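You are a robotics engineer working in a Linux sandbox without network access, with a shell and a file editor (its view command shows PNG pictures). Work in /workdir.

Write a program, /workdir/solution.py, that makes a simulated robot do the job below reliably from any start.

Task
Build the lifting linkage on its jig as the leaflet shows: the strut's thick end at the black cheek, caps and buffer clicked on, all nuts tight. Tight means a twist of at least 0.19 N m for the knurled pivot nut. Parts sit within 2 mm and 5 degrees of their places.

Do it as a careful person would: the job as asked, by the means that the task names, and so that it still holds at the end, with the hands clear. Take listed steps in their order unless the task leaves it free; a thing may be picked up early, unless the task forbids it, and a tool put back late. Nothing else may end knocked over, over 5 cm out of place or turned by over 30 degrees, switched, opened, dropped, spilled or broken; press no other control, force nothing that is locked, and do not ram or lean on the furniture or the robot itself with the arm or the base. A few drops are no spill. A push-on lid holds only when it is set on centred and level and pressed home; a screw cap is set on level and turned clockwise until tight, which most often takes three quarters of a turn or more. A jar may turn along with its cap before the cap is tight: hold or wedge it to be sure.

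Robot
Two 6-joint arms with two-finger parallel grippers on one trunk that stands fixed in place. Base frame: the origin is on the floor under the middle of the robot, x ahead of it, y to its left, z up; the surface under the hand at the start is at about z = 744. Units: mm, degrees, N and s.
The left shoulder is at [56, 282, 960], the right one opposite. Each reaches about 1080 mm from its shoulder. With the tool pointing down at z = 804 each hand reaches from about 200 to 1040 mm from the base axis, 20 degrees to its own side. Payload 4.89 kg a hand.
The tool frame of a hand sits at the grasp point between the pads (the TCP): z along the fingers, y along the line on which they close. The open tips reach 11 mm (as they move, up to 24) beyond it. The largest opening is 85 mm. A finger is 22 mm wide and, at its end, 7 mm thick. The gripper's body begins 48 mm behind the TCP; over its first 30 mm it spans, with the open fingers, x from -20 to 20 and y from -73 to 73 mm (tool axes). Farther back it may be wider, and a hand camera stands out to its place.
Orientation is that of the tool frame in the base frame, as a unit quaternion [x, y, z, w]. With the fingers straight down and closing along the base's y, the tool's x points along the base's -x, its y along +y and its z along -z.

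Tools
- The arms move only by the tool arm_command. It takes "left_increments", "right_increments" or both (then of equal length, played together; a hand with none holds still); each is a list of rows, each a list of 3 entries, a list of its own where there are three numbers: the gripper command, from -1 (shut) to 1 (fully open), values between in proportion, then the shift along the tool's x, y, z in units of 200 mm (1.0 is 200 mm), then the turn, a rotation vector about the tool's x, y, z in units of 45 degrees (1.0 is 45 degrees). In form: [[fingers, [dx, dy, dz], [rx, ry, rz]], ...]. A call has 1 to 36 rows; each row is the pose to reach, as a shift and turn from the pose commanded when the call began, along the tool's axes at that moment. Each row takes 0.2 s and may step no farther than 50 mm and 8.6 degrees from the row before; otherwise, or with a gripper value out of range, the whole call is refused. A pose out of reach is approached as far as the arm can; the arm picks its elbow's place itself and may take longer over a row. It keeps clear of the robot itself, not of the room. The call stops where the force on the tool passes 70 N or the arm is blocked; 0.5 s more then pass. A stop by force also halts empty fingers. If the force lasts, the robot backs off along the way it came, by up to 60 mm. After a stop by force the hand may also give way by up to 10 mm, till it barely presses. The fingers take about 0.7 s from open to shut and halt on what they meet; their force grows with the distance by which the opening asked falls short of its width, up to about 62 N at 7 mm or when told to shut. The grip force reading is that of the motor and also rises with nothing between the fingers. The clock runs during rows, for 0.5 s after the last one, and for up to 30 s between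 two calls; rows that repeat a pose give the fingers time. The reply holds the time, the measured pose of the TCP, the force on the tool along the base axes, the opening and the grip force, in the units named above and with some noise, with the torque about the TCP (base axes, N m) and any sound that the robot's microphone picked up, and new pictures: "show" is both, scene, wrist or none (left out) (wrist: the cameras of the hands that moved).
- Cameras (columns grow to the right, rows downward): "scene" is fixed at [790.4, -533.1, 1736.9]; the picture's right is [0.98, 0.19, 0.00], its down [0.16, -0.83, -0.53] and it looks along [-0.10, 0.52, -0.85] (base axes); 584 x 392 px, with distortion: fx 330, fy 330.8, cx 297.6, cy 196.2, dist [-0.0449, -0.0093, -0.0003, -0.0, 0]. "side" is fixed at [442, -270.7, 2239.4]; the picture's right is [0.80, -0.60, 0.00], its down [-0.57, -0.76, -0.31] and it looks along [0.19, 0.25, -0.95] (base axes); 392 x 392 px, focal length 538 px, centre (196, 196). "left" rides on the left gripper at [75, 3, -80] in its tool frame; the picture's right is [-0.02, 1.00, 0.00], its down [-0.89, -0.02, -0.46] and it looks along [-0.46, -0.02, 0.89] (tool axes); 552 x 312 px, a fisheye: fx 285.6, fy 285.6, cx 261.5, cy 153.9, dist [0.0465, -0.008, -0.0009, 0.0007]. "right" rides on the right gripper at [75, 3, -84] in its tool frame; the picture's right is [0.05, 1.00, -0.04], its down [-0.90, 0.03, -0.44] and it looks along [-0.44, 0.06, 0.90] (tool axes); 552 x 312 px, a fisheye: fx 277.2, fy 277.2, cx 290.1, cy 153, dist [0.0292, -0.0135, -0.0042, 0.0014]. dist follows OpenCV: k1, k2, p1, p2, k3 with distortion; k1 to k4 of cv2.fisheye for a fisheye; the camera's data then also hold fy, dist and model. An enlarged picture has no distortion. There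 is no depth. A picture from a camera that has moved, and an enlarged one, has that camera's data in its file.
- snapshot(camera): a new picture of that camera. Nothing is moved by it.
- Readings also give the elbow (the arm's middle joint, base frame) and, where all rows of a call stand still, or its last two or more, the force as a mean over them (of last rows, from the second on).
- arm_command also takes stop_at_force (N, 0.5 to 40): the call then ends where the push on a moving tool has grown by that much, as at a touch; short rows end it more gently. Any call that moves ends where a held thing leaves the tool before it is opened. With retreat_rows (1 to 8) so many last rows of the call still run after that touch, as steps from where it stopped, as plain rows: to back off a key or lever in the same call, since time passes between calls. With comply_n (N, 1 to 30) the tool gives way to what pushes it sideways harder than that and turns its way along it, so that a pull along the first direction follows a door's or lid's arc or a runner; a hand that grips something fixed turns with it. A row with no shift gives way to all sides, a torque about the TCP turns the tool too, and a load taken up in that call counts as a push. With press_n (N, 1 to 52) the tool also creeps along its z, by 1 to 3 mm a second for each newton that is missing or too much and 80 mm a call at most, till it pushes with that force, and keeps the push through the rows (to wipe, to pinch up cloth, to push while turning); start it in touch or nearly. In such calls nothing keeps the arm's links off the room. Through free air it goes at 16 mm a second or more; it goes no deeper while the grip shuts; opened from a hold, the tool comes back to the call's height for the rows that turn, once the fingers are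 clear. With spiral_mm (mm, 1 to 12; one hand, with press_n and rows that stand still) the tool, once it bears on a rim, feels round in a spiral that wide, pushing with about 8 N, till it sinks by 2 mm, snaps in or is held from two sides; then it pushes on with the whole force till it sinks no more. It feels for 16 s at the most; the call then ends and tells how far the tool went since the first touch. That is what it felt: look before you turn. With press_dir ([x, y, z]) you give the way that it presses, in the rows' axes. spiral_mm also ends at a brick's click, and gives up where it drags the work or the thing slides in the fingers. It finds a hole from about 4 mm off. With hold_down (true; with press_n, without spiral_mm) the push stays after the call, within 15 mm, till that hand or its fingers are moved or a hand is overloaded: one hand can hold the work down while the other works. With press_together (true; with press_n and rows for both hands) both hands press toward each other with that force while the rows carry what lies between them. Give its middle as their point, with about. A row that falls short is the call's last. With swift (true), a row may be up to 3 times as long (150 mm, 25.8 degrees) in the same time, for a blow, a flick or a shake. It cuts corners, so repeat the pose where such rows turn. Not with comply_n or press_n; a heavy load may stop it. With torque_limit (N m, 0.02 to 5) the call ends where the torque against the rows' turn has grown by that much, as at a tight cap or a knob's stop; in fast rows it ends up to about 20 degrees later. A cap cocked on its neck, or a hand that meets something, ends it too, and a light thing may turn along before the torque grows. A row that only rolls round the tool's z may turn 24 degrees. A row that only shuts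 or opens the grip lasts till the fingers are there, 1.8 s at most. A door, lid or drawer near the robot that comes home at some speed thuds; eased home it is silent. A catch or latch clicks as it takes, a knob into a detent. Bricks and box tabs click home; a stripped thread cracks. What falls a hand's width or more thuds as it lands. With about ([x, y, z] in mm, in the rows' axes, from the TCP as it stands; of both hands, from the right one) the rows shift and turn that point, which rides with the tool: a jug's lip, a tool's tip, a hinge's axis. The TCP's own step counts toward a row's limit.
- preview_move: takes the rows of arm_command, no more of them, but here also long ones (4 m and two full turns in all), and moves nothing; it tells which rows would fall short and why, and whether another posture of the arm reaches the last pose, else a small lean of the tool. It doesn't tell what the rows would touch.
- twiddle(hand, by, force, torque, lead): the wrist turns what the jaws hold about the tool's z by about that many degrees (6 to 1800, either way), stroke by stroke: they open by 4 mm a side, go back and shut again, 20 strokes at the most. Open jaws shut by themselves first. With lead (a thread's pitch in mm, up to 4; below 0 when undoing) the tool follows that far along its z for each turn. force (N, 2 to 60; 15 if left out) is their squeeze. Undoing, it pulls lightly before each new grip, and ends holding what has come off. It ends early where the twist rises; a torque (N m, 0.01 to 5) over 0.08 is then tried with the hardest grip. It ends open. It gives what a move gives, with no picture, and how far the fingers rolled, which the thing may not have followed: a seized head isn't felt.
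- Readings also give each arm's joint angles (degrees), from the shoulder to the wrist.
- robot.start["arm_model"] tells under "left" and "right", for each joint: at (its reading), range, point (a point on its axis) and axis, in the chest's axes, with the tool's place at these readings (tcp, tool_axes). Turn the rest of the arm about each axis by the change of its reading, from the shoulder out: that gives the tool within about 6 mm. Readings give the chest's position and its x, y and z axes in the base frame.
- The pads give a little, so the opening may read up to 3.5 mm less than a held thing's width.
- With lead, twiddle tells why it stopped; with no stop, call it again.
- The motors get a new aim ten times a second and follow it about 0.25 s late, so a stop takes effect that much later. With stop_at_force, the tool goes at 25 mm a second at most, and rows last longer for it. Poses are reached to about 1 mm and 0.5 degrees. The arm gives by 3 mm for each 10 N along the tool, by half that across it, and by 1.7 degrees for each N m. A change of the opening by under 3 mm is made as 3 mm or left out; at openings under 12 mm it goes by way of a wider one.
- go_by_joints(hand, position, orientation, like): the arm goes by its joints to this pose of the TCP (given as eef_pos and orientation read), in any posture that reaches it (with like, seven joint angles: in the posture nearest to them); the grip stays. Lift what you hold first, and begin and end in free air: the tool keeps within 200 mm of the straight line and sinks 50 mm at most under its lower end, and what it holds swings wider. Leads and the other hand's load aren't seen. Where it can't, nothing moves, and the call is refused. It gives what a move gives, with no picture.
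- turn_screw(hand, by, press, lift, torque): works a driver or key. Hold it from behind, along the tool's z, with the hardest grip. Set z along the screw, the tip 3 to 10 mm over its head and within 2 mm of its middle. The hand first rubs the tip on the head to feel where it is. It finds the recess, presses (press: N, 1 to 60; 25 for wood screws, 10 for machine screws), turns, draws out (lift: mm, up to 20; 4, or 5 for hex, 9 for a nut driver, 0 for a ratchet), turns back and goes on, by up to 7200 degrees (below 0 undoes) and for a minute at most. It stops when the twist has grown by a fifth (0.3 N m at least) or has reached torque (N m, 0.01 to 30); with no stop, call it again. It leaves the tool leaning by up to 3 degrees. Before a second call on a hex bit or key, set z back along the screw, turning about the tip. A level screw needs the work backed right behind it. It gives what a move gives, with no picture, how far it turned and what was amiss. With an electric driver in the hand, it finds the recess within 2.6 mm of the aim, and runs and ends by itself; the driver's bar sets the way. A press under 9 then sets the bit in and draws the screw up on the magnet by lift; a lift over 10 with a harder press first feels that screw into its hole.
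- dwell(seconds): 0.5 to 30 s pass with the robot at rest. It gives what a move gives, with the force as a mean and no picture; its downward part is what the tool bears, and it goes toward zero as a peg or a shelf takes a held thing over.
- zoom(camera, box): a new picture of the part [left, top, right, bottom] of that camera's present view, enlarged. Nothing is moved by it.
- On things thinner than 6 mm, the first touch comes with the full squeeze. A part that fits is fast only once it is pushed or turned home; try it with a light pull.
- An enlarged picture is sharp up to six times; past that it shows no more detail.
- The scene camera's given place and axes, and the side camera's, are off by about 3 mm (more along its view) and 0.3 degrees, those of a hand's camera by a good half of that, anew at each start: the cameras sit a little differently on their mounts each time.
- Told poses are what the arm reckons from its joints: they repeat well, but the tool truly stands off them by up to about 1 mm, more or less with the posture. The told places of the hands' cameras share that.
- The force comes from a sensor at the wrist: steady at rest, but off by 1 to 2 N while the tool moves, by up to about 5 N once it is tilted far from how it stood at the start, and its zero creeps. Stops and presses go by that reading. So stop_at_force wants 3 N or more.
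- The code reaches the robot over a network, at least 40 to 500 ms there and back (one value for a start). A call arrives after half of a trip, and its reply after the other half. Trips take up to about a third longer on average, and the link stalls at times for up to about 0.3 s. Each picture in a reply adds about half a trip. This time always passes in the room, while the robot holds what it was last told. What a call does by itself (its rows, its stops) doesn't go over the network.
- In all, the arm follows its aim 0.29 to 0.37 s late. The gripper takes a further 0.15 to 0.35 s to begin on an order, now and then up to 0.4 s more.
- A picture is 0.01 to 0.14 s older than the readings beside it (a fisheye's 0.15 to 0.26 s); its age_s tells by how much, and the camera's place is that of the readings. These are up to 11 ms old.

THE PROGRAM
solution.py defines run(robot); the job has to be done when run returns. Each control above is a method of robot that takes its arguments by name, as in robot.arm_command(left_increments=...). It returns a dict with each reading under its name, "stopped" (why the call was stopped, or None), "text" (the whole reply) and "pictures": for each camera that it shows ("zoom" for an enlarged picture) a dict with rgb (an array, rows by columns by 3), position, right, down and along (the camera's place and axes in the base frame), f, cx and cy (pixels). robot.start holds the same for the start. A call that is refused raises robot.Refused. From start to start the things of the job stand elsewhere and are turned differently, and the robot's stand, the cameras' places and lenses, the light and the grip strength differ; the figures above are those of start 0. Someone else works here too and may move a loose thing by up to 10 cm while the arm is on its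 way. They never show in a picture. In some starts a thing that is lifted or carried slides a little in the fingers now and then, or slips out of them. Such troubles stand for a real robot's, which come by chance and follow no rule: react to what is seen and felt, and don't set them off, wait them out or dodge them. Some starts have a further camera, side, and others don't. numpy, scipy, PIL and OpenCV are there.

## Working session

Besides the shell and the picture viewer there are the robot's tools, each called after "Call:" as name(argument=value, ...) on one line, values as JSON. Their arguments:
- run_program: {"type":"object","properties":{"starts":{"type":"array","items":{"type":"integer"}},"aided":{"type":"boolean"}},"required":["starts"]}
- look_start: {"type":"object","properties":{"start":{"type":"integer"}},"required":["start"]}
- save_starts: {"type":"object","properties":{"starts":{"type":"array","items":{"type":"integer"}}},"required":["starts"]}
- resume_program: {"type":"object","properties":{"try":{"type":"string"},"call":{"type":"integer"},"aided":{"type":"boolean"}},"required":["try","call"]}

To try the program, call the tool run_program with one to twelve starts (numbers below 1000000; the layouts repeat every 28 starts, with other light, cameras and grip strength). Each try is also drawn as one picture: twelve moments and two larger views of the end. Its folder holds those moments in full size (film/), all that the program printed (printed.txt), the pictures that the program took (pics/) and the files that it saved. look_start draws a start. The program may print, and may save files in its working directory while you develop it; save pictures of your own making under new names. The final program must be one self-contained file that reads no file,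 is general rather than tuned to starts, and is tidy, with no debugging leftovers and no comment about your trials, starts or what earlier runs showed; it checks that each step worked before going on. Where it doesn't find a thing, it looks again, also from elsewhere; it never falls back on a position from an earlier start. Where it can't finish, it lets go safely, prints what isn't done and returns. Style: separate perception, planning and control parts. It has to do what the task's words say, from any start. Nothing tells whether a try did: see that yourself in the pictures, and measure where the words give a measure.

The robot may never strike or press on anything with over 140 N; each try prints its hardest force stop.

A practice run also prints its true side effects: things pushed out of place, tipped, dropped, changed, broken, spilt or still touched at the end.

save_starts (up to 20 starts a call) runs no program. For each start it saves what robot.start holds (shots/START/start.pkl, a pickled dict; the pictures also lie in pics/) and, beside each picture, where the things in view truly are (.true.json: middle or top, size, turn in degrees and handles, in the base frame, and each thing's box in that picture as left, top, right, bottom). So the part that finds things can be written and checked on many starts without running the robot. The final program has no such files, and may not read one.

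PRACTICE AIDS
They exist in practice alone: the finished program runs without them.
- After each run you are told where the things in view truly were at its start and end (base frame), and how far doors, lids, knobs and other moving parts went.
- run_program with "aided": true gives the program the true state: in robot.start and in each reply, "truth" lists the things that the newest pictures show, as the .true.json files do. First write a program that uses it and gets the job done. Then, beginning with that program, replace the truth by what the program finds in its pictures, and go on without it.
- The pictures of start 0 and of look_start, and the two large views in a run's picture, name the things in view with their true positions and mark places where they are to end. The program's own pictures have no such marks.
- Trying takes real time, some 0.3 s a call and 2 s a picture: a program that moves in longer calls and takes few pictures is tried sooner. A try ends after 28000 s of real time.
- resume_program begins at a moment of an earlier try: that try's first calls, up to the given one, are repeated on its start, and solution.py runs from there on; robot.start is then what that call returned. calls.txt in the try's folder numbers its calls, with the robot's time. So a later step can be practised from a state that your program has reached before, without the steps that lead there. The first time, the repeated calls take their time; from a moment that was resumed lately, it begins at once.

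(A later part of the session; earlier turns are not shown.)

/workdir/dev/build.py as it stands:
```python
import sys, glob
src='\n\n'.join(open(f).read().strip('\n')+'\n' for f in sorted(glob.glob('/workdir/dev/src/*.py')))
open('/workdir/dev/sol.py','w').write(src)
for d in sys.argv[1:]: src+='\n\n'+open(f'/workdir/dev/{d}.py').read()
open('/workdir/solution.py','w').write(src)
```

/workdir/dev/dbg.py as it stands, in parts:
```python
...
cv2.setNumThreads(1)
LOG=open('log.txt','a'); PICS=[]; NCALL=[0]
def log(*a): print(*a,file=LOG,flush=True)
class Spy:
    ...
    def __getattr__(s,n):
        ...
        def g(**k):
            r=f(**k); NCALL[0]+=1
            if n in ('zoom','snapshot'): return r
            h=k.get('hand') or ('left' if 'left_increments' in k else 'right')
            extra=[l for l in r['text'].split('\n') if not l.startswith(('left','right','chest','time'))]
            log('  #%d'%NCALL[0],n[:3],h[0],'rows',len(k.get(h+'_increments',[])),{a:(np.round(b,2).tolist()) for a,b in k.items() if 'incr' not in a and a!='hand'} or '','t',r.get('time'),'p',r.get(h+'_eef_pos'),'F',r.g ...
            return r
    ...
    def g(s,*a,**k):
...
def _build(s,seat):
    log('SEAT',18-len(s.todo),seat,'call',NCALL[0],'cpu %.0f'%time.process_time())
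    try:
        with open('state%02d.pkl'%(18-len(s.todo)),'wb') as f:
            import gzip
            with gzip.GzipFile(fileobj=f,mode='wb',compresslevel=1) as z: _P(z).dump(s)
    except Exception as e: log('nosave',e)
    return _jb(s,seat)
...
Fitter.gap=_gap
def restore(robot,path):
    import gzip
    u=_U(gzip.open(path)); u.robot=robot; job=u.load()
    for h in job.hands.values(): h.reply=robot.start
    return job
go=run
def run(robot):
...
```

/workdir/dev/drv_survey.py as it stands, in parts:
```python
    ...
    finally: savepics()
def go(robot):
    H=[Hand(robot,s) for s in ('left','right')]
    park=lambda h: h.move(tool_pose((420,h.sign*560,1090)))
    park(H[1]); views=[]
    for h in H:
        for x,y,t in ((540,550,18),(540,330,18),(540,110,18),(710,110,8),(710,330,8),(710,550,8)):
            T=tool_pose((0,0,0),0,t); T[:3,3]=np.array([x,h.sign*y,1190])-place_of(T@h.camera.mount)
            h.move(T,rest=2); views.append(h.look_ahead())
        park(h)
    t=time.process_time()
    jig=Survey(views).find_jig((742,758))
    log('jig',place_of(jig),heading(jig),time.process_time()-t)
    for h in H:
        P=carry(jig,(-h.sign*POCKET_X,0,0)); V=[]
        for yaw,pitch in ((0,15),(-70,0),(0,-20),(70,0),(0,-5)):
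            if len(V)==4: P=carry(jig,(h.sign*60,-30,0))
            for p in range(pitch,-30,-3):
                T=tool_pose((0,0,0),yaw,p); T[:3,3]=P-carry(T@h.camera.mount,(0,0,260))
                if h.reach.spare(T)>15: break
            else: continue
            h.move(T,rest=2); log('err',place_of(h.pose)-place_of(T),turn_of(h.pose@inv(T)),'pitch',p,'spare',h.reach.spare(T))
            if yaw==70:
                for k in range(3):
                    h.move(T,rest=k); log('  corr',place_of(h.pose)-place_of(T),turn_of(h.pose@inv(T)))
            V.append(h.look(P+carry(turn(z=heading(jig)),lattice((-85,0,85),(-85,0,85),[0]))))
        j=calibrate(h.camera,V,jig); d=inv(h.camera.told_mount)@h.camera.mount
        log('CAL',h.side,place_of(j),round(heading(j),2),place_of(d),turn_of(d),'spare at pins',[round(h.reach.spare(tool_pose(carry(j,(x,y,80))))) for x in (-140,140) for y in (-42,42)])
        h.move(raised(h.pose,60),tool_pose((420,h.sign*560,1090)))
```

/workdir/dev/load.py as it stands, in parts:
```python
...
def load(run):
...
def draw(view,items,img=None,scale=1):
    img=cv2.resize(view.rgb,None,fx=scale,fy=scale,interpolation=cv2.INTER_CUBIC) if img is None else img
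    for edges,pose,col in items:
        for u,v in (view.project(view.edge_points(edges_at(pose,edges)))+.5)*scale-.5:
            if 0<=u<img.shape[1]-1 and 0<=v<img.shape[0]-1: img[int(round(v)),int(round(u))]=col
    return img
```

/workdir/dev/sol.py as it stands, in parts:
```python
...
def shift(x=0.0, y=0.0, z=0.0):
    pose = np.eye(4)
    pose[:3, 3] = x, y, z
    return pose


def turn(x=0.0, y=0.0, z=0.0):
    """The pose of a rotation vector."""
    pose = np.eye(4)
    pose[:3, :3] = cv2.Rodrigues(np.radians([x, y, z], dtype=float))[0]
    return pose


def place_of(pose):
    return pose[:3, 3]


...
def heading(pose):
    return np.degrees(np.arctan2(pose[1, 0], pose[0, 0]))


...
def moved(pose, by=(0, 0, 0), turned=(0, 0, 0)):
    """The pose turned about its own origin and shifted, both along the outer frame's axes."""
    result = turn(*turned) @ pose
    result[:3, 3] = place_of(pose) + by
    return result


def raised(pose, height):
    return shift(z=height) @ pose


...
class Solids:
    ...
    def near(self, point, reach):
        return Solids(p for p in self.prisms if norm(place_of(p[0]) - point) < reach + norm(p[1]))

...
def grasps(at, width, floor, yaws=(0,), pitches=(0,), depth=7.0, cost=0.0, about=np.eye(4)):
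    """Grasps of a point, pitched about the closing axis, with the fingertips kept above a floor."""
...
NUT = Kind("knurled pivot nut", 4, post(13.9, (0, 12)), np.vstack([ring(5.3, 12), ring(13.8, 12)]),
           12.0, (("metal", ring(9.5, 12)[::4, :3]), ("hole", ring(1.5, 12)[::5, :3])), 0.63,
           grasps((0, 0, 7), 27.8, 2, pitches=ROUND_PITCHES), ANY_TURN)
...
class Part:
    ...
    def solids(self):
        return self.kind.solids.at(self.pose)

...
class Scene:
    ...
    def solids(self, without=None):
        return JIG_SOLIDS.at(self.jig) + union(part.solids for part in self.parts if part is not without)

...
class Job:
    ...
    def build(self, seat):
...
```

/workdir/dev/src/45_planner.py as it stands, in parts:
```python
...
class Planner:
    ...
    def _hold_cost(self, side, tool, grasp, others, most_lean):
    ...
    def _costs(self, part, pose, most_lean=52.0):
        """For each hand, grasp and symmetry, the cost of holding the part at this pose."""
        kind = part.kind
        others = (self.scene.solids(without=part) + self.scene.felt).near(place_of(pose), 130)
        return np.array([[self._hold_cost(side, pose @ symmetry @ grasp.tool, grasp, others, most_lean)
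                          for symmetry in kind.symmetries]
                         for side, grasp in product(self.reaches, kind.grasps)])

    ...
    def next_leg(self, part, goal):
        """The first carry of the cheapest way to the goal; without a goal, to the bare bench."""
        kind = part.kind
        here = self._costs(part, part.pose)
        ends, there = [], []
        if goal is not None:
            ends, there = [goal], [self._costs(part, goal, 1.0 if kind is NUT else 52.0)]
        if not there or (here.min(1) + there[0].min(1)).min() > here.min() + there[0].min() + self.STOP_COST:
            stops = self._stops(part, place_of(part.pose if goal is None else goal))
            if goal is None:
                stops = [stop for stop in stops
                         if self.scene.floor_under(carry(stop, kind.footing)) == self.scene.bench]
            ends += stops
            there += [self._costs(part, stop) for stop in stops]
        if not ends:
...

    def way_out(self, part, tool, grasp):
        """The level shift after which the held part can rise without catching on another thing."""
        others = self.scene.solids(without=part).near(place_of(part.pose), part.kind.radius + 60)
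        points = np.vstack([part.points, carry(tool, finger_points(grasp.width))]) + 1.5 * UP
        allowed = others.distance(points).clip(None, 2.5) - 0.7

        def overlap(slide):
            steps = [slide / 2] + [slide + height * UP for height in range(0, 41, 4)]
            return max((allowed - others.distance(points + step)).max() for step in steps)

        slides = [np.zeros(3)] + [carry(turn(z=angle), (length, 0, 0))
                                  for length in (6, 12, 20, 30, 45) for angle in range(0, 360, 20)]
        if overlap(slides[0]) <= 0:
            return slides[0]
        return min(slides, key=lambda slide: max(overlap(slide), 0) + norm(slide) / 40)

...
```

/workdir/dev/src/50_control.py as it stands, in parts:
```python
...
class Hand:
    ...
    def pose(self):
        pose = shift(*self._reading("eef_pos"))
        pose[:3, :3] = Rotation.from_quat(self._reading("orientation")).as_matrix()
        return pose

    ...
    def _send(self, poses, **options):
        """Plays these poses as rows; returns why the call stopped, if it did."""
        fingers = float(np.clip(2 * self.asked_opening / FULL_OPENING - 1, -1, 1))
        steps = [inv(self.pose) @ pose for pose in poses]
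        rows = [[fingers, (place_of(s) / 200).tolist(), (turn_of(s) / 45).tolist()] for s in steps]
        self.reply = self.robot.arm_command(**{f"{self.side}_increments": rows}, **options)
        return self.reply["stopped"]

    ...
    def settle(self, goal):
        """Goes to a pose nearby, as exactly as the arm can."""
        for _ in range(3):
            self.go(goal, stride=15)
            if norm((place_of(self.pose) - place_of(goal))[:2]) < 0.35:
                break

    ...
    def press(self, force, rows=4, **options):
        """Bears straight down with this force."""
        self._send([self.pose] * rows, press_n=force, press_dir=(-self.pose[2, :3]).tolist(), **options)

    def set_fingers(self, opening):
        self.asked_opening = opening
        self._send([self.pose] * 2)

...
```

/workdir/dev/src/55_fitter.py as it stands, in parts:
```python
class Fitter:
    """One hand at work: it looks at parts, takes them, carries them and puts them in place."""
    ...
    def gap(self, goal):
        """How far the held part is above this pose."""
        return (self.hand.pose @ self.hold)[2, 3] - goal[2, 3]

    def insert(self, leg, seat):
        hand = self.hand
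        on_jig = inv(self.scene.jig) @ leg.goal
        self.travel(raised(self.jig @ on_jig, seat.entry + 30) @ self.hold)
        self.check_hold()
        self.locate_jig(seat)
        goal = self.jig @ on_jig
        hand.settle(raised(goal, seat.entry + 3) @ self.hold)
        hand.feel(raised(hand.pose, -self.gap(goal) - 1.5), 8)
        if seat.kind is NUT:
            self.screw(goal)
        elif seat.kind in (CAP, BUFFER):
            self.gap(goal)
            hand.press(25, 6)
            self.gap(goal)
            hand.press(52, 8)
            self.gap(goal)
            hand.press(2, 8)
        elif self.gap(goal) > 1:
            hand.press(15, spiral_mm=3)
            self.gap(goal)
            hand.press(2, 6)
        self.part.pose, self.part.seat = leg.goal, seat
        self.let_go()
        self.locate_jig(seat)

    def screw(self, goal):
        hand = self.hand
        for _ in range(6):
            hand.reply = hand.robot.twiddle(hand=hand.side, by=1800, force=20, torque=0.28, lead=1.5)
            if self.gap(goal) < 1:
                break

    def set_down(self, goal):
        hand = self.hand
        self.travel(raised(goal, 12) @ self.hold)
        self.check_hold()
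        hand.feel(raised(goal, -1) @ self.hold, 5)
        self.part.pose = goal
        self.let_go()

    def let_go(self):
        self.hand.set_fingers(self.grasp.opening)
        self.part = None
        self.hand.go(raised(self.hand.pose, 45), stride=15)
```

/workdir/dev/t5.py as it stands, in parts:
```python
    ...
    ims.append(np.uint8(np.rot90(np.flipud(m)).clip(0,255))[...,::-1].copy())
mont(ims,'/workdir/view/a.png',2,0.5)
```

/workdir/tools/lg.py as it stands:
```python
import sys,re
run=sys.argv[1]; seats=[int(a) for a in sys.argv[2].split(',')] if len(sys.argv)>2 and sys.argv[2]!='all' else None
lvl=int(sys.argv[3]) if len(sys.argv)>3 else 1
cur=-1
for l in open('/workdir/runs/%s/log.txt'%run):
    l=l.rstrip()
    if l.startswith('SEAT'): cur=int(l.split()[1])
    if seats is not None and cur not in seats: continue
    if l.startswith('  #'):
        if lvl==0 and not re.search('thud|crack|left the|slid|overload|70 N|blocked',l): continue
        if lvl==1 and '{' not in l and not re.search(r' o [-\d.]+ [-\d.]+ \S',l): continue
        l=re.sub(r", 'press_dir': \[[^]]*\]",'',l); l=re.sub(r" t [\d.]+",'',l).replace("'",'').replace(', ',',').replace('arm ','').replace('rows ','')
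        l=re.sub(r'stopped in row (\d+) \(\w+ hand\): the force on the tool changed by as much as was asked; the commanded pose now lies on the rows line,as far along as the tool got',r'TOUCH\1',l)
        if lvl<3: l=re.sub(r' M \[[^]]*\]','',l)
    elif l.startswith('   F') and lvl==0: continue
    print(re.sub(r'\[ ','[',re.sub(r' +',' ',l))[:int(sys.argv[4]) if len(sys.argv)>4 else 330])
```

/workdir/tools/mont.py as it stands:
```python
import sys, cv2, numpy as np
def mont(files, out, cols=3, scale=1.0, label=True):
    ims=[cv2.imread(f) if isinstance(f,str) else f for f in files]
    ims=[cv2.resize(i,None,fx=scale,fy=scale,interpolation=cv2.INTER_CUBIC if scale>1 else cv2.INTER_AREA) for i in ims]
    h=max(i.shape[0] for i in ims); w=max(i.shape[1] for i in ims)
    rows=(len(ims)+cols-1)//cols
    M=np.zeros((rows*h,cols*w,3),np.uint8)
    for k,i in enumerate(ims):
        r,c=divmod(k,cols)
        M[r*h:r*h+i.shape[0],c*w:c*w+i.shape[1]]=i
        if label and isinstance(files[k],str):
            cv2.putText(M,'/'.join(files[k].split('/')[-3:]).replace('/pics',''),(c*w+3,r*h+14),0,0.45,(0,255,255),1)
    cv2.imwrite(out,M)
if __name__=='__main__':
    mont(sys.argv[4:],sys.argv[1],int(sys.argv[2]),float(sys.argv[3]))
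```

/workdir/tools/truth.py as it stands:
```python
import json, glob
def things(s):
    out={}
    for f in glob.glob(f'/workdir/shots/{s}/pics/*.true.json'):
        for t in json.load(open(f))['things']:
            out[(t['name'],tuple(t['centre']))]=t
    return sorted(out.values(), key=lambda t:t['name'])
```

```bash
cd /workdir && python3 tools/lg.py 010_start2 10 3 130 | grep '#' | tail -10;  python3 tools/lg.py 010_start2 2 3 130 | grep '#' | tail -9;  python3 tools/lg.py 010_start2 0 3 130 | grep '#' | tail -6|head -2; python3 tools/lg.py 010_start2 1,7,8,9,12 1 120| grep -A1 'force: 8'; python3 tools/lg.py 010_start2 14 3 420 | grep -A5 'force: 8'
cat > dev/showfit.py <<'E'
from load import *
run=sys.argv[1]; V,C=load(run); V={v.n:v for v in V if v}; F=pickle.load(open('/workdir/runs/%s/fits.pkl'%run,'rb')); ims=[]
for a in sys.argv[4:]:
    if a[0]=='n': im=V[int(a[1:])].rgb[...,::-1].copy(); cv2.putText(im,a,(3,14),0,.5,(0,255,255)); ims.append(im); continue
    i,*sel=a.split(':'); f=F[int(i)]
    for k,(n,e) in enumerate(zip(f['views'],f['edges'])):
        if sel and str(k) not in sel: continue
        im=draw(V[n],[(np.float64(e),f['pose'],(255,0,255))])[...,::-1].copy(); cv2.putText(im,'F%s n%d'%(i,n),(3,14),0,.5,(0,255,255)); ims.append(im)
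mont(ims,'/workdir/view/a.png',int(sys.argv[2]),float(sys.argv[3]))
E
cd dev; python3 showfit.py 010_start2 3 1 71 76 77:0 78:0 14:1
```

```text
 #272 l 6 {stop_at_force: 6} p [535.2,203.2,772.1] F [-0.3,0.0,0.9] M [0.0,-0.05,0.0] o 33.1 0.1
 #273 l 2 p [534.9,203.2,772.0] F [-1.0,0.5,0.3] M [-0.09,0.07,0.02] o 26.1 54.7
 #276 l 5 p [534.6,203.4,796.5] F [-0.1,0.7,-3.1] M [-0.1,-0.01,-0.02] o 26.1 54.7
 #279 l 15 p [763.7,13.0,844.3] F [0.5,0.1,-1.8] M [-0.03,0.07,0.0] o 26.1 54.2
 #284 l 4 p [763.5,14.9,817.9] F [0.4,0.1,-2.0] M [-0.02,0.06,0.01] o 26.1 54.9
 #285 l 7 {stop_at_force: 8} p [764.2,14.3,812.8] F [-0.1,-0.3,-2.0] M [-0.23,-0.03,-0.01] o 26.1 54.4 stopped in row 5 (left hand
 #286 l 4 {press_n: 15,spiral_mm: 3} p [763.9,14.5,810.6] F [-1.4,-0.4,-1.8] M [-0.04,-0.11,0.04] o 26.1 54.5 the left tool went s
 #287 l 6 {press_n: 2} p [763.8,14.5,810.6] F [-0.7,-0.1,-2.3] M [0.0,-0.09,0.03] o 26.1 54.8
 #288 l 2 p [763.8,14.5,810.6] F [0.2,-0.1,0.0] M [0.0,0.03,-0.02] o 33.1 0.0
 #289 l 5 p [764.2,14.5,855.3] F [-0.8,0.9,-0.6] M [-0.14,-0.11,-0.03] o 33.1 0.0
 #106 l 2 p [494.7,-106.2,782.5] F [0.2,0.9,0.0] M [-0.08,0.04,0.04] o 18.7 54.2
 #108 l 5 p [494.6,-106.1,807.5] F [0.2,0.5,-2.4] M [-0.09,0.04,-0.01] o 18.7 54.6
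 #110 l 15 p [719.0,46.4,833.0] F [-0.1,0.3,-1.3] M [-0.06,0.0,0.01] o 18.7 54.7
 #114 l 4 p [718.8,46.6,807.8] F [0.2,0.3,-2.0] M [-0.05,0.03,0.01] o 18.7 55.0
 #115 l 5 {stop_at_force: 8} p [719.2,46.5,792.2] F [0.5,0.1,4.8] M [0.65,0.14,0.01] o 18.7 55.1
 #116 l 4 {press_n: 15,spiral_mm: 3} p [720.5,49.8,791.2] F [-4.5,1.7,7.3] M [-0.03,0.14,-0.65] o 18.7 54.3 the left tool went sin
 #117 l 6 {press_n: 2} p [719.4,50.0,790.9] F [-3.0,0.6,-1.5] M [-0.28,0.05,-0.53] o 18.7 54.8
 #118 l 2 p [721.1,50.8,790.9] F [0.0,0.8,0.1] M [-0.12,-0.01,-0.01] o 25.7 0.1
 #119 l 5 p [721.1,50.7,836.6] F [0.7,0.3,-1.1] M [-0.07,0.09,-0.03] o 25.7 0.1
 #65 l 5 p [700.4,305.3,789.9] F [-0.6,0.7,-2.0] M [-0.1,-0.09,-0.01] o 56.2 53.6
 #67 l 12 p [727.0,156.7,813.3] F [-0.6,0.4,-1.6] M [-0.05,-0.08,0.02] o 56.2 53.2
 #91 r 3 {stop_at_force: 8} p [713.5,-122.1,775.3] F [-0.8,-0.2,1.5] o 56.2 53.5
 gap -0.09
--
 #220 r 14 {stop_at_force: 8} p [684.7,158.7,794.0] F [-0.3,2.8,2.3] o 18.7 54.8
 gap 0.03
--
 #239 r 14 {stop_at_force: 8} p [755.6,-125.2,793.6] F [-1.0,2.6,1.9] o 18.7 55.1
 gap -0.04
--
 #258 r 14 {stop_at_force: 8} p [672.3,-121.4,794.1] F [-0.1,2.6,3.5] o 18.7 54.7
 gap 0.57
--
 #337 r 7 {stop_at_force: 8} p [728.4,156.7,825.5] F [-0.4,-0.4,0.8] o 56.2 53.7 stopped in row 6 (right hand): the forc
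 gap 17.27
 #378 l 5 {stop_at_force: 8} p [768.6,154.3,836.9] F [0.3,0.4,-0.2] M [-0.06,0.02,-0.01] o 28.1 55.0 stopped in row 4 (left hand): the force on the tool changed by as much as was asked; the commanded pose now lies on the line,as far along as the tool got
 #379 twi l 0 {by: 1800,force: 20,torque: 0.28,lead: 1.5} p [768.5,154.3,839.1] F [0.2,-0.1,0.1] M [0.0,0.03,-0.01] o 41.3 0.0 fingers rolled: 1060.0 | strokes: 7
 gap 17.55
 #380 twi l 0 {by: 1800,force: 20,torque: 0.28,lead: 1.5} p [768.7,154.6,842.7] F [0.5,0.2,-0.6] M [-0.04,0.06,0.0] o 41.3 0.2 fingers rolled: 900.0 | strokes: 6
 gap 21.15
 #381 twi l 0 {by: 1800,force: 20,torque: 0.28,lead: 1.5} p [768.4,154.5,846.4] F [0.3,-0.1,-0.2] M [0.01,0.04,0.0] o 0.0 44.2 fingers rolled: 360.0 | strokes: 3 | stopped: the grip shut on nothing
```

View /workdir/view/a.png

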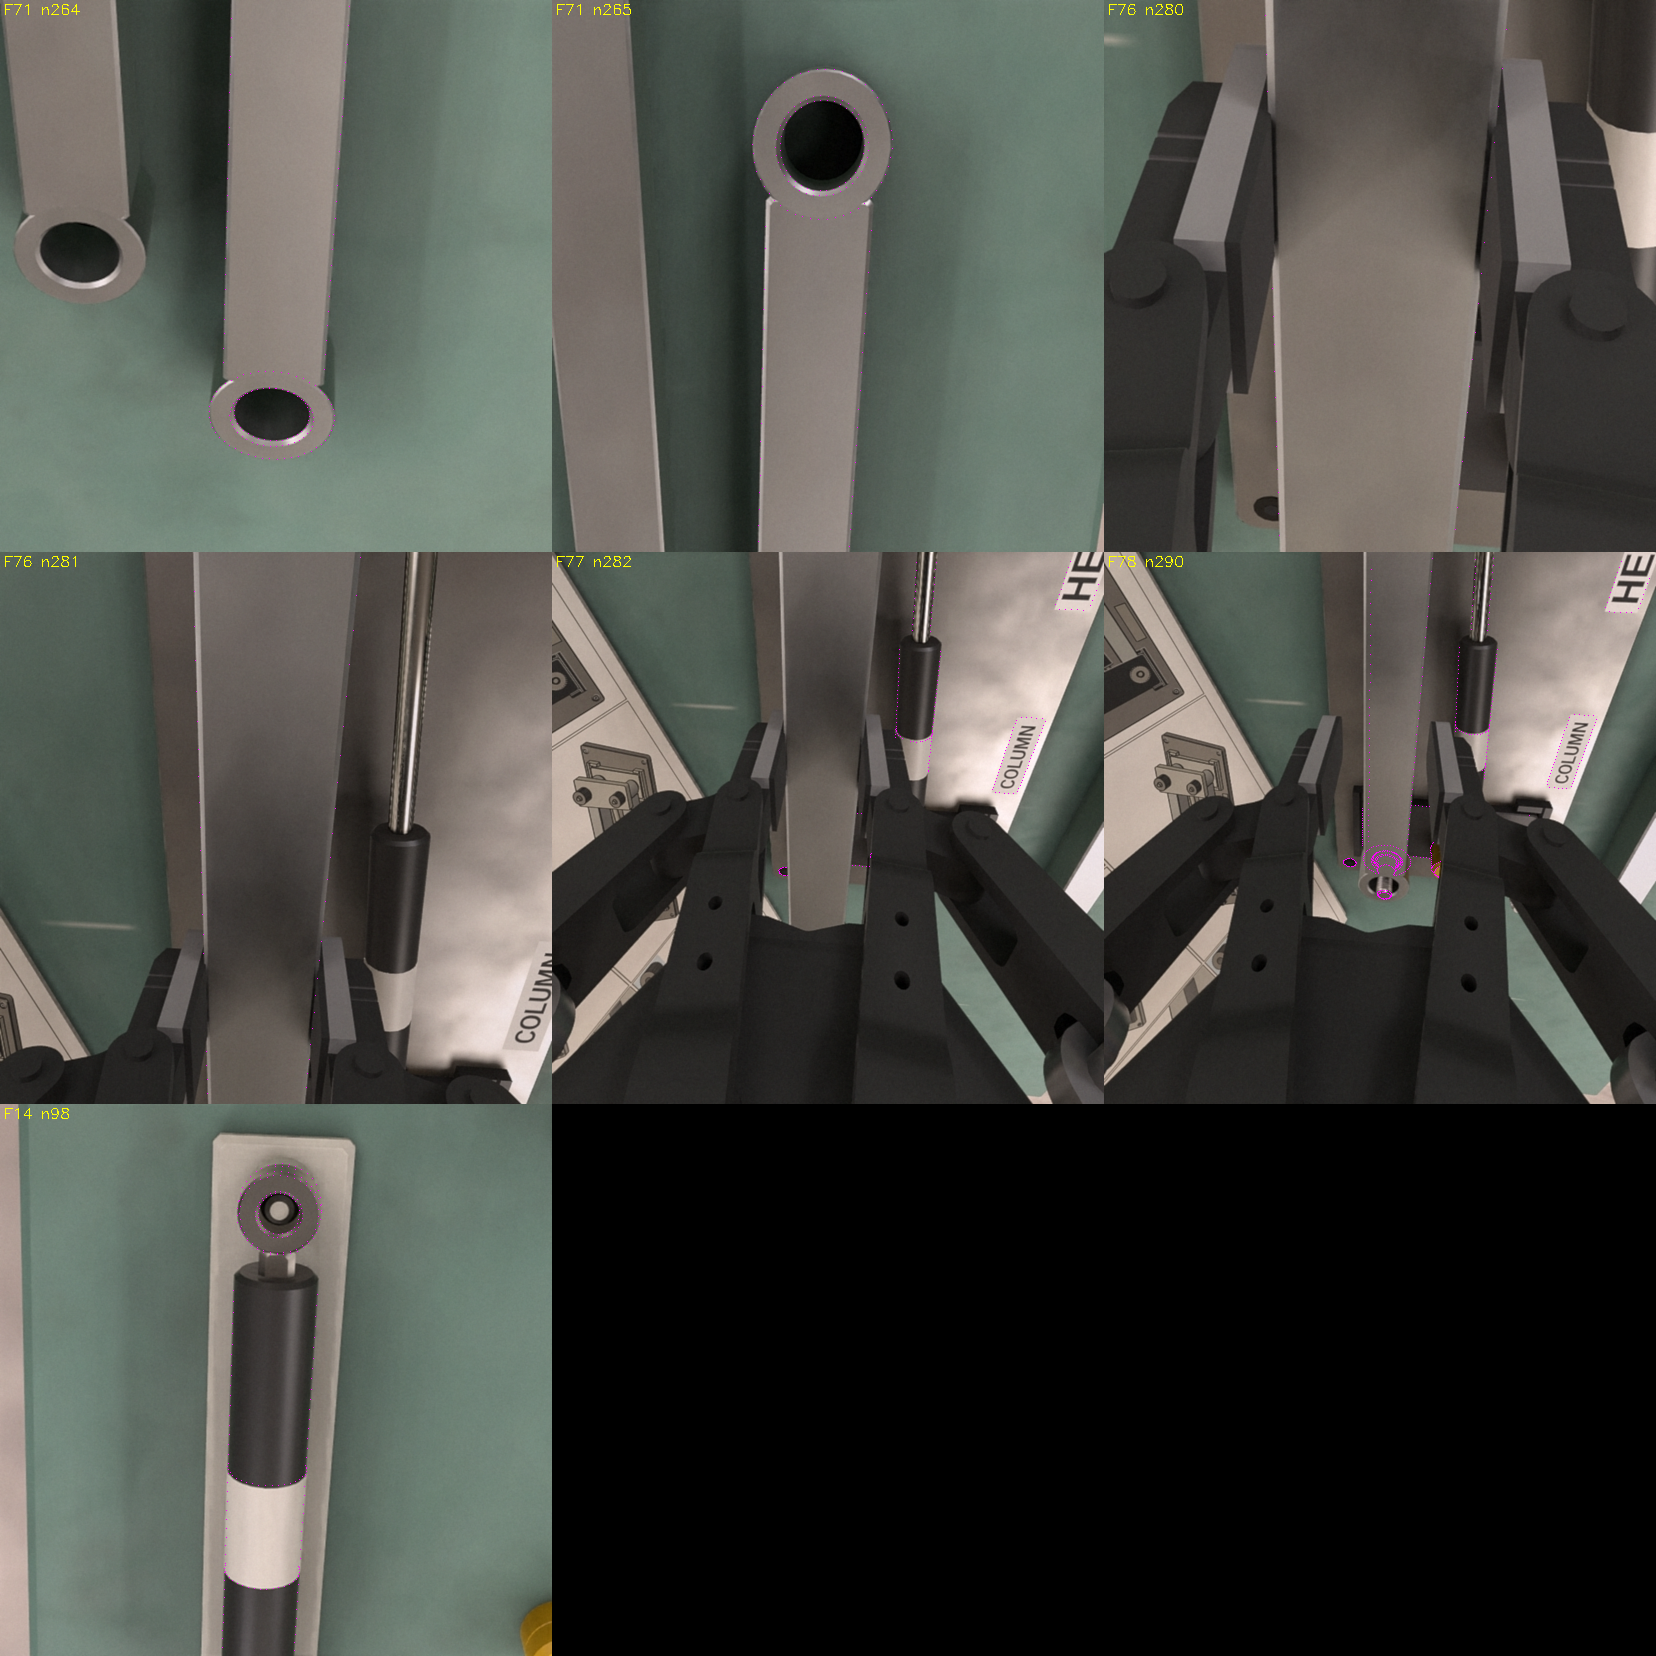

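```bash
cd /workdir && python3 - <<'E'
p='dev/dbg.py'; s=open(p).read()
s=s.replace("r=f(**k); NCALL[0]+=1","t0=time.time(); r=f(**k); NCALL[0]+=1; dt=time.time()-t0; SPENT[n]=SPENT.get(n,0)+dt")
s=s.replace("NCALL=[0]","NCALL=[0]; SPENT={}").replace("'t',r.get('time'),","'t',r.get('time'),'r%.0f'%dt,")
s=s.replace("'cpu %.0f'%time.process_time())","'cpu %.0f'%time.process_time(),{k:round(v) for k,v in SPENT.items()},'t=',max(h.reply['time'] for h in s.hands.values()))")
s=s.replace("    for h in job.hands.values(): h.reply=robot.start\n","    for h in job.hands.values(): h.reply=robot.start\n    NCALL[0]=call\n").replace("def restore(robot,path):","def restore(robot,path,call):")
open(p,'w').write(s)
p='dev/src/55_fitter.py'; s=open(p).read()
s=s.replace('''            hand.press(15, spiral_mm=3)
            self.gap(goal)
''','''            for force in (15, 30, 52):
                hand.press(force, 6)
                if self.gap(goal) < 1:
                    break
''').replace("range(6):\n            hand.reply","range(3):\n            hand.reply")
open(p,'w').write(s)
open('dev/drv.py','w').write('''def go(robot):
    job=restore(robot,'/workdir/runs/010_start2/state10.pkl',261)
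    while len(job.todo)>3:
        job.build(job.todo[0]); job.todo.pop(0)
''')
E
sed -n '260,262p' runs/010_start2/calls.txt; python3 dev/build.py dbg drv
```

```text
260 506.7 s arm_command
261 507.1 s zoom
262 511.6 s arm_command
```

Call:
resume_program(try="010_start2", call=261)

```text
start 2: the program ran to its end; ended at 901 s after 136 calls; force stops 0; side effects: none; picture: runs/011_start2/film.png
truly, at the start (base frame, mm): pinned column cheek middle [700.0, 305.0, 772.0], turned -76.0 degrees; outer column cheek middle [715.0, -375.0, 759.0], turned 48.0 degrees; flanged bush middle [467.0, 59.0, 756.0], turned 70.0 degrees; flanged bush middle [538.0, -384.0, 756.0], turned -7.0 degrees; pinned head cheek middle [777.0, -263.0, 772.0], turned -114.0 degrees; outer head cheek middle [781.0, 429.0, 759.0], turned -25.0 degrees; flanged bush middle [621.0, -483.0, 756.0], turned 147.0 degrees; flanged bush middle [617.0, -343.0, 756.0], turned 34.0 degrees; gas strut middle [494.0, -136.0, 764.0], turned -91.0 degrees; linkage bar middle [534.0, 204.0, 755.0], turned -95.0 degrees; linkage bar middle [584.0, 147.0, 755.0], turned -93.0 degrees; eye cap middle [583.0, 393.0, 748.0], turned 114.0 degrees; knurled pivot nut middle [541.0, -275.0, 750.0], turned 109.0 degrees; knurled pivot nut middle [669.0, 461.0, 750.0], turned -25.0 degrees; eye cap middle [592.0, -233.0, 748.0], turned -110.0 degrees; knurled pivot nut middle [498.0, -465.0, 750.0], turned 133.0 degrees
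truly, at the end (base frame, mm): pinned column cheek middle [728.0, 157.0, 782.0], turned -93.0 degrees; outer column cheek middle [728.0, 158.0, 792.0], turned 87.0 degrees; flanged bush middle [769.0, 155.0, 775.0], turned 67.0 degrees; flanged bush middle [685.0, 159.0, 775.0], turned -25.0 degrees; pinned head cheek middle [714.0, -122.0, 782.0], turned -93.0 degrees; outer head cheek middle [715.0, -122.0, 800.0], turned -93.0 degrees; flanged bush middle [756.0, -124.0, 775.0], turned 130.0 degrees; flanged bush middle [672.0, -120.0, 775.0], turned 48.0 degrees; gas strut middle [721.0, 18.0, 773.0], turned -88.0 degrees; linkage bar middle [763.0, 16.0, 776.0], turned -93.0 degrees; linkage bar middle [679.0, 20.0, 783.0], turned -93.0 degrees; eye cap middle [717.0, 140.0, 782.0], turned 21.0 degrees; knurled pivot nut middle [541.0, -275.0, 750.0], turned 109.0 degrees; knurled pivot nut middle [770.0, 155.0, 802.0], turned 29.0 degrees; eye cap middle [725.0, -105.0, 782.0], turned -142.0 degrees; knurled pivot nut middle [498.0, -465.0, 750.0], turned 133.0 degrees
```

```bash
cd /workdir; python3 tools/lg.py 011_start2 10,11,12,13,14 3 260 | awk '/SEAT/{print; p=0} /force: 8/{p=1} p' | sed 's/stopped in row.*as was asked.*/TOUCH/'
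```

```text
SEAT 10 linkage bar on the rear bushes call 261 cpu 1 {} t= 507.1
 #287 l 7 {stop_at_force: 8} r4 p [763.9,15.0,811.3] F [0.3,0.7,-1.1] M [-0.11,0.05,0.01] o 26.1 55.0 TOUCH
 gap 19.54
 #288 l 6 {press_n: 15} r7 p [764.1,15.0,811.0] F [-3.4,3.4,11.1] M [-0.38,0.19,-0.02] o 26.1 54.5
 gap 19.24
 #289 l 6 {press_n: 30} r8 p [764.4,14.8,807.5] F [-5.3,3.0,25.9] M [0.11,0.16,-0.15] o 26.1 54.9
 gap 15.73
 #290 l 6 {press_n: 52} r9 p [764.4,14.4,795.3] F [-9.4,4.2,39.1] M [0.66,0.24,-0.15] o 26.1 54.7
 gap 3.53
 #291 l 6 {press_n: 2} r7 p [763.7,15.3,796.0] F [0.2,-0.2,-0.3] M [0.42,-0.06,-0.07] o 26.1 55.2
 #292 l 2 r3 p [763.9,15.5,795.2] F [0.6,-0.3,0.1] M [0.02,0.08,0.01] o 33.1 0.1
 #293 l 5 r1 p [764.1,15.4,840.6] F [0.4,-0.1,-0.7] M [0.0,0.05,-0.01] o 33.1 0.0
 F7 locate_jig sup 0.57 n 1199 [0.45 -0. 0.01] [0. 0. -0.]
SEAT 11 linkage bar on the front bushes call 295 cpu 2 {'arm_command': 62, 'zoom': 17} t= 559.7
 #320 l 7 {stop_at_force: 8} r4 p [680.2,19.3,812.9] F [-0.1,0.6,-1.6] M [-0.34,0.01,-0.03] o 26.1 54.8 TOUCH
 gap 20.61
 #321 l 6 {press_n: 15} r7 p [680.4,19.4,812.4] F [-3.3,1.1,11.8] M [-0.7,0.11,0.03] o 26.1 54.8
 gap 20.11
 #322 l 6 {press_n: 30} r8 p [680.2,18.9,809.2] F [-6.4,0.6,26.4] M [-0.69,0.32,0.07] o 26.1 54.5
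 gap 16.91
 #323 l 6 {press_n: 52} r9 p [680.3,18.9,800.2] F [-11.5,4.0,42.6] M [-0.94,0.39,0.08] o 26.1 54.7
 gap 7.92
 #324 l 6 {press_n: 2} r7 p [680.0,19.7,801.9] F [-0.4,-0.6,0.5] M [-0.74,0.05,0.05] o 26.1 54.6
 #325 l 2 r3 p [680.1,20.4,801.0] F [-0.2,0.4,-0.6] M [-0.07,-0.04,0.0] o 33.1 0.0
 #326 l 5 r1 p [679.9,19.7,845.6] F [0.7,0.9,-0.5] M [-0.14,0.09,-0.01] o 33.1 0.2
 F15 locate_jig sup 0.57 n 1671 [0.27 -0.64 0.44] [0. 0. -0.03]
SEAT 12 outer column cheek on its pins call 328 cpu 3 {'arm_command': 121, 'zoom': 31} t= 605.7
 #344 r 7 {stop_at_force: 8} r5 p [728.4,156.7,814.7] F [-0.7,0.2,0.0] M [0.08,-0.07,0.01] o 56.2 54.3 TOUCH
 gap 5.95
 #345 r 6 {press_n: 15} r6 p [728.0,156.8,814.4] F [-3.8,-0.7,13.6] M [0.2,-0.02,-0.02] o 56.2 54.5
 gap 5.65
 #346 r 6 {press_n: 30} r7 p [727.7,157.5,810.8] F [-8.5,-4.5,27.6] M [0.12,-0.25,0.0] o 56.2 54.6
 gap 2.05
 #347 r 6 {press_n: 52} r6 p [728.2,157.7,810.0] F [-8.6,-2.2,49.4] M [-0.34,0.4,0.0] o 56.2 54.8
 gap 1.26
 #348 r 6 {press_n: 2} r6 p [727.4,156.4,810.3] F [-1.4,2.0,0.0] M [0.13,-0.09,0.1] o 56.2 53.7
 #349 r 2 r3 p [727.5,156.1,809.8] F [-0.8,-1.2,-0.9] M [0.19,-0.11,0.0] o 63.2 0.1
 #350 r 5 r1 p [727.6,156.1,854.5] F [-0.4,-1.3,-1.5] M [0.21,-0.06,0.0] o 63.2 0.1
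 F22 locate_jig sup 0.62 n 577 [-0.26 -0.4 0.65] [0. 0. 0.03]
SEAT 13 outer head cheek on its pins call 351 cpu 4 {'arm_command': 175, 'zoom': 37} t= 653.5
 #368 l 7 {stop_at_force: 8} r3 p [713.3,-122.6,825.1] F [0.4,0.2,1.2] M [-0.05,0.16,-0.01] o 56.2 53.8 TOUCH
 gap 15.67
 #369 l 6 {press_n: 15} r7 p [713.7,-123.0,824.7] F [-2.0,1.9,14.8] M [-0.18,0.56,-0.1] o 56.2 54.0
 gap 15.28
 #370 l 6 {press_n: 30} r7 p [715.1,-123.2,821.9] F [1.6,3.1,26.9] M [-0.29,1.12,-0.12] o 56.2 54.7
 gap 12.49
 #371 l 6 {press_n: 52} r8 p [715.7,-123.1,815.2] F [-5.4,5.6,50.5] M [-0.09,0.72,0.17] o 56.2 54.9
 gap 5.77
 #372 l 6 {press_n: 2} r7 p [714.7,-123.2,815.8] F [1.7,0.7,1.5] M [-0.06,0.03,0.03] o 56.2 54.0
 #373 l 2 r3 p [714.6,-123.2,814.9] F [0.4,0.1,0.1] M [-0.02,0.04,0.01] o 63.2 0.0
 #374 l 5 r1 p [714.2,-123.0,860.2] F [0.6,0.0,-1.1] M [-0.01,0.08,-0.03] o 63.2 0.1
 F29 locate_jig sup 0.53 n 554 [-0.45 0.1 -0.3 ] [0. -0. -0.03]
SEAT 14 knurled pivot nut on the rear column pin call 375 cpu 4 {'arm_command': 234, 'zoom': 43} t= 701.9
 #391 l 6 {stop_at_force: 8} r4 p [769.6,154.9,829.9] F [0.3,1.2,2.0] M [-0.07,0.05,0.0] o 28.1 54.8 TOUCH
 #392 twi l 0 {by: 1800,force: 20,torque: 0.28,lead: 1.5} r131 p [770.1,155.8,827.1] F [-0.1,0.4,-0.2] M [-0.07,-0.02,0.0] o 41.3 0.1 fingers rolled: 1060.0 | strokes: 7
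 gap 5.51
 #393 twi l 0 {by: 1800,force: 20,torque: 0.28,lead: 1.5} r122 p [770.0,155.5,824.7] F [1.1,0.5,0.2] M [-0.08,0.15,-0.01] o 41.3 0.1 fingers rolled: 900.0 | strokes: 6
 gap 3.11
 #394 twi l 0 {by: 1800,force: 20,torque: 0.28,lead: 1.5} r53 p [769.8,155.3,824.9] F [0.7,-0.4,-0.4] M [0.04,0.08,0.0] o 40.6 0.1 fingers rolled: 102.0 | strokes: 3 | stopped: the twist at the wrist rose to the torque asked for
 gap 3.30
 #395 l 2 r1 p [769.8,155.3,824.9] F [0.7,-0.4,-0.2] M [0.04,0.09,-0.01] o 34.3 0.1
 #396 l 5 r1 p [769.9,155.2,869.9] F [0.7,0.2,-0.1] M [-0.06,0.08,-0.01] o 34.3 0.0
 F36 locate_jig sup 0.58 n 451 [-0.47 1.01 0.12] [-0. 0. -0.16]
END real 623 cpu 9
```

```bash
cd /workdir
python3 - <<'E'
p='dev/src/55_fitter.py'; s=open(p).read()
s=s.replace('''            for force in (15, 30, 52):
                hand.press(force, 6)
''','''            for force in (52, 52, 52):
                hand.press(force, 10)
''')
a=s.index("    def screw("); b=s.index("    def set_down")
s=s[:a]+'''    def screw(self, goal):
        """Runs the held nut down its thread stroke by stroke, and tightens it."""
        hand, grasp = self.hand, self.grasp
        nut = hand.pose @ self.hold
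        gap = self.gap(goal)
        home = shift(*place_of(nut)[:2], goal[2, 3]) @ turn(z=heading(nut))
        first, last = self.planner.stroke(hand.side, self.part, home, grasp)
        pace = 22.0 if grasp.tool[2, 2] < -0.999 else 8.0

        def tools(angles, gaps):
            return [raised(home, z) @ turn(z=angle) @ grasp.tool
                    for angle, z in zip(*np.broadcast_arrays(angles, np.maximum(gaps, 0)))]

        def steps(start, end):
            return np.linspace(start, end, int(abs(end - start) / pace) + 2)

        angle = 0.0
        while gap > -2.5:
            hand.asked_opening = grasp.width - 2
            stopped = hand._send(tools(steps(angle, last), gap - 0.7), torque_limit=0.15, swift=pace > 8)
            reached = angle + (heading(inv(home) @ hand.pose @ inv(grasp.tool)) - angle - 10) % -360 + 10
            gap -= (angle - reached) / 360 * 1.5
            log('   stroke', angle, reached, gap)
            hand.asked_opening = grasp.opening
            hand._send(tools(steps(reached, first), gap - 0.7), swift=pace > 8)
            angle = first
            if stopped and gap < 1.5:
                break
        hand.set_fingers(0)
        for limit in self.limits:
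            hand._send([moved(hand.pose, turned=(0, 0, -a)) for a in np.arange(1, 37) * 1.0], torque_limit=limit)
            log('   tight', heading(inv(home) @ hand.pose @ inv(grasp.tool)))

'''+s[b:]
open(p,'w').write(s)
p='dev/src/45_planner.py'; s=open(p).read()
s=s.replace("self._costs(part, goal, 1.0 if kind is NUT else 52.0)","self._costs(part, goal, 25.0 if kind is NUT else 52.0)")
s=s.replace('''    def way_out(''','''    def stroke(self, side, part, pose, grasp):
        """The angles between which a hand can turn a nut that it holds at this pose."""
        others = self.scene.solids(without=part).near(place_of(pose), 130)

        def farthest(way):
            for angle in range(5, 240, 5):
                tool = pose @ turn(z=way * angle) @ grasp.tool
                if tool[0, 0] > 0.35 or np.isinf(self._hold_cost(side, tool, grasp, others, 90)):
                    return way * (angle - 5)

        return farthest(1), farthest(-1)

    def way_out(''')
open(p,'w').write(s)
open('dev/drv.py','w').write('''def go(robot):
    job=restore(robot,'/workdir/runs/010_start2/state10.pkl',261)
    Fitter.limits=(0.25,)
    while len(job.todo)>2:
        if len(job.todo)==3:
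            NUT.grasps[:]=[g for g in NUT.grasps if g.tool[2,2]>-0.98]; Fitter.limits=(0.25,0.3,0.4)
        job.build(job.todo[0]); job.todo.pop(0)
''')
E
python3 dev/build.py dbg drv
```

```text
(no output)
```

Call:
resume_program(try="010_start2", call=261)

```text
start 2: the program ran to its end; ended at 729 s after 124 calls; force stops 0; side effects: lk nut2 is still touched; picture: runs/012_start2/film.png
truly, at the start (base frame, mm): pinned column cheek middle [700.0, 305.0, 772.0], turned -76.0 degrees; outer column cheek middle [715.0, -375.0, 759.0], turned 48.0 degrees; flanged bush middle [467.0, 59.0, 756.0], turned 70.0 degrees; flanged bush middle [538.0, -384.0, 756.0], turned -7.0 degrees; pinned head cheek middle [777.0, -263.0, 772.0], turned -114.0 degrees; outer head cheek middle [781.0, 429.0, 759.0], turned -25.0 degrees; flanged bush middle [621.0, -483.0, 756.0], turned 147.0 degrees; flanged bush middle [617.0, -343.0, 756.0], turned 34.0 degrees; gas strut middle [494.0, -136.0, 764.0], turned -91.0 degrees; linkage bar middle [534.0, 204.0, 755.0], turned -95.0 degrees; linkage bar middle [584.0, 147.0, 755.0], turned -93.0 degrees; eye cap middle [583.0, 393.0, 748.0], turned 114.0 degrees; knurled pivot nut middle [541.0, -275.0, 750.0], turned 109.0 degrees; knurled pivot nut middle [669.0, 461.0, 750.0], turned -25.0 degrees; eye cap middle [592.0, -233.0, 748.0], turned -110.0 degrees; knurled pivot nut middle [498.0, -465.0, 750.0], turned 133.0 degrees
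truly, at the end (base frame, mm): pinned column cheek middle [727.0, 157.0, 782.0], turned -93.0 degrees; outer column cheek middle [727.0, 157.0, 792.0], turned 87.0 degrees; flanged bush middle [769.0, 155.0, 774.0], turned 67.0 degrees; flanged bush middle [685.0, 159.0, 775.0], turned -25.0 degrees; pinned head cheek middle [714.0, -123.0, 782.0], turned -93.0 degrees; outer head cheek middle [714.0, -123.0, 798.0], turned -93.0 degrees; flanged bush middle [756.0, -125.0, 774.0], turned 129.0 degrees; flanged bush middle [672.0, -121.0, 775.0], turned 47.0 degrees; gas strut middle [720.0, 17.0, 773.0], turned -88.0 degrees; linkage bar middle [763.0, 15.0, 776.0], turned -93.0 degrees; linkage bar middle [679.0, 19.0, 782.0], turned -93.0 degrees; eye cap middle [716.0, 139.0, 782.0], turned 21.0 degrees; knurled pivot nut middle [541.0, -275.0, 750.0], turned 109.0 degrees; knurled pivot nut middle [769.0, 155.0, 810.0], turned -84.0 degrees; eye cap middle [725.0, -105.0, 782.0], turned -142.0 degrees; knurled pivot nut middle [498.0, -465.0, 750.0], turned 133.0 degrees
```

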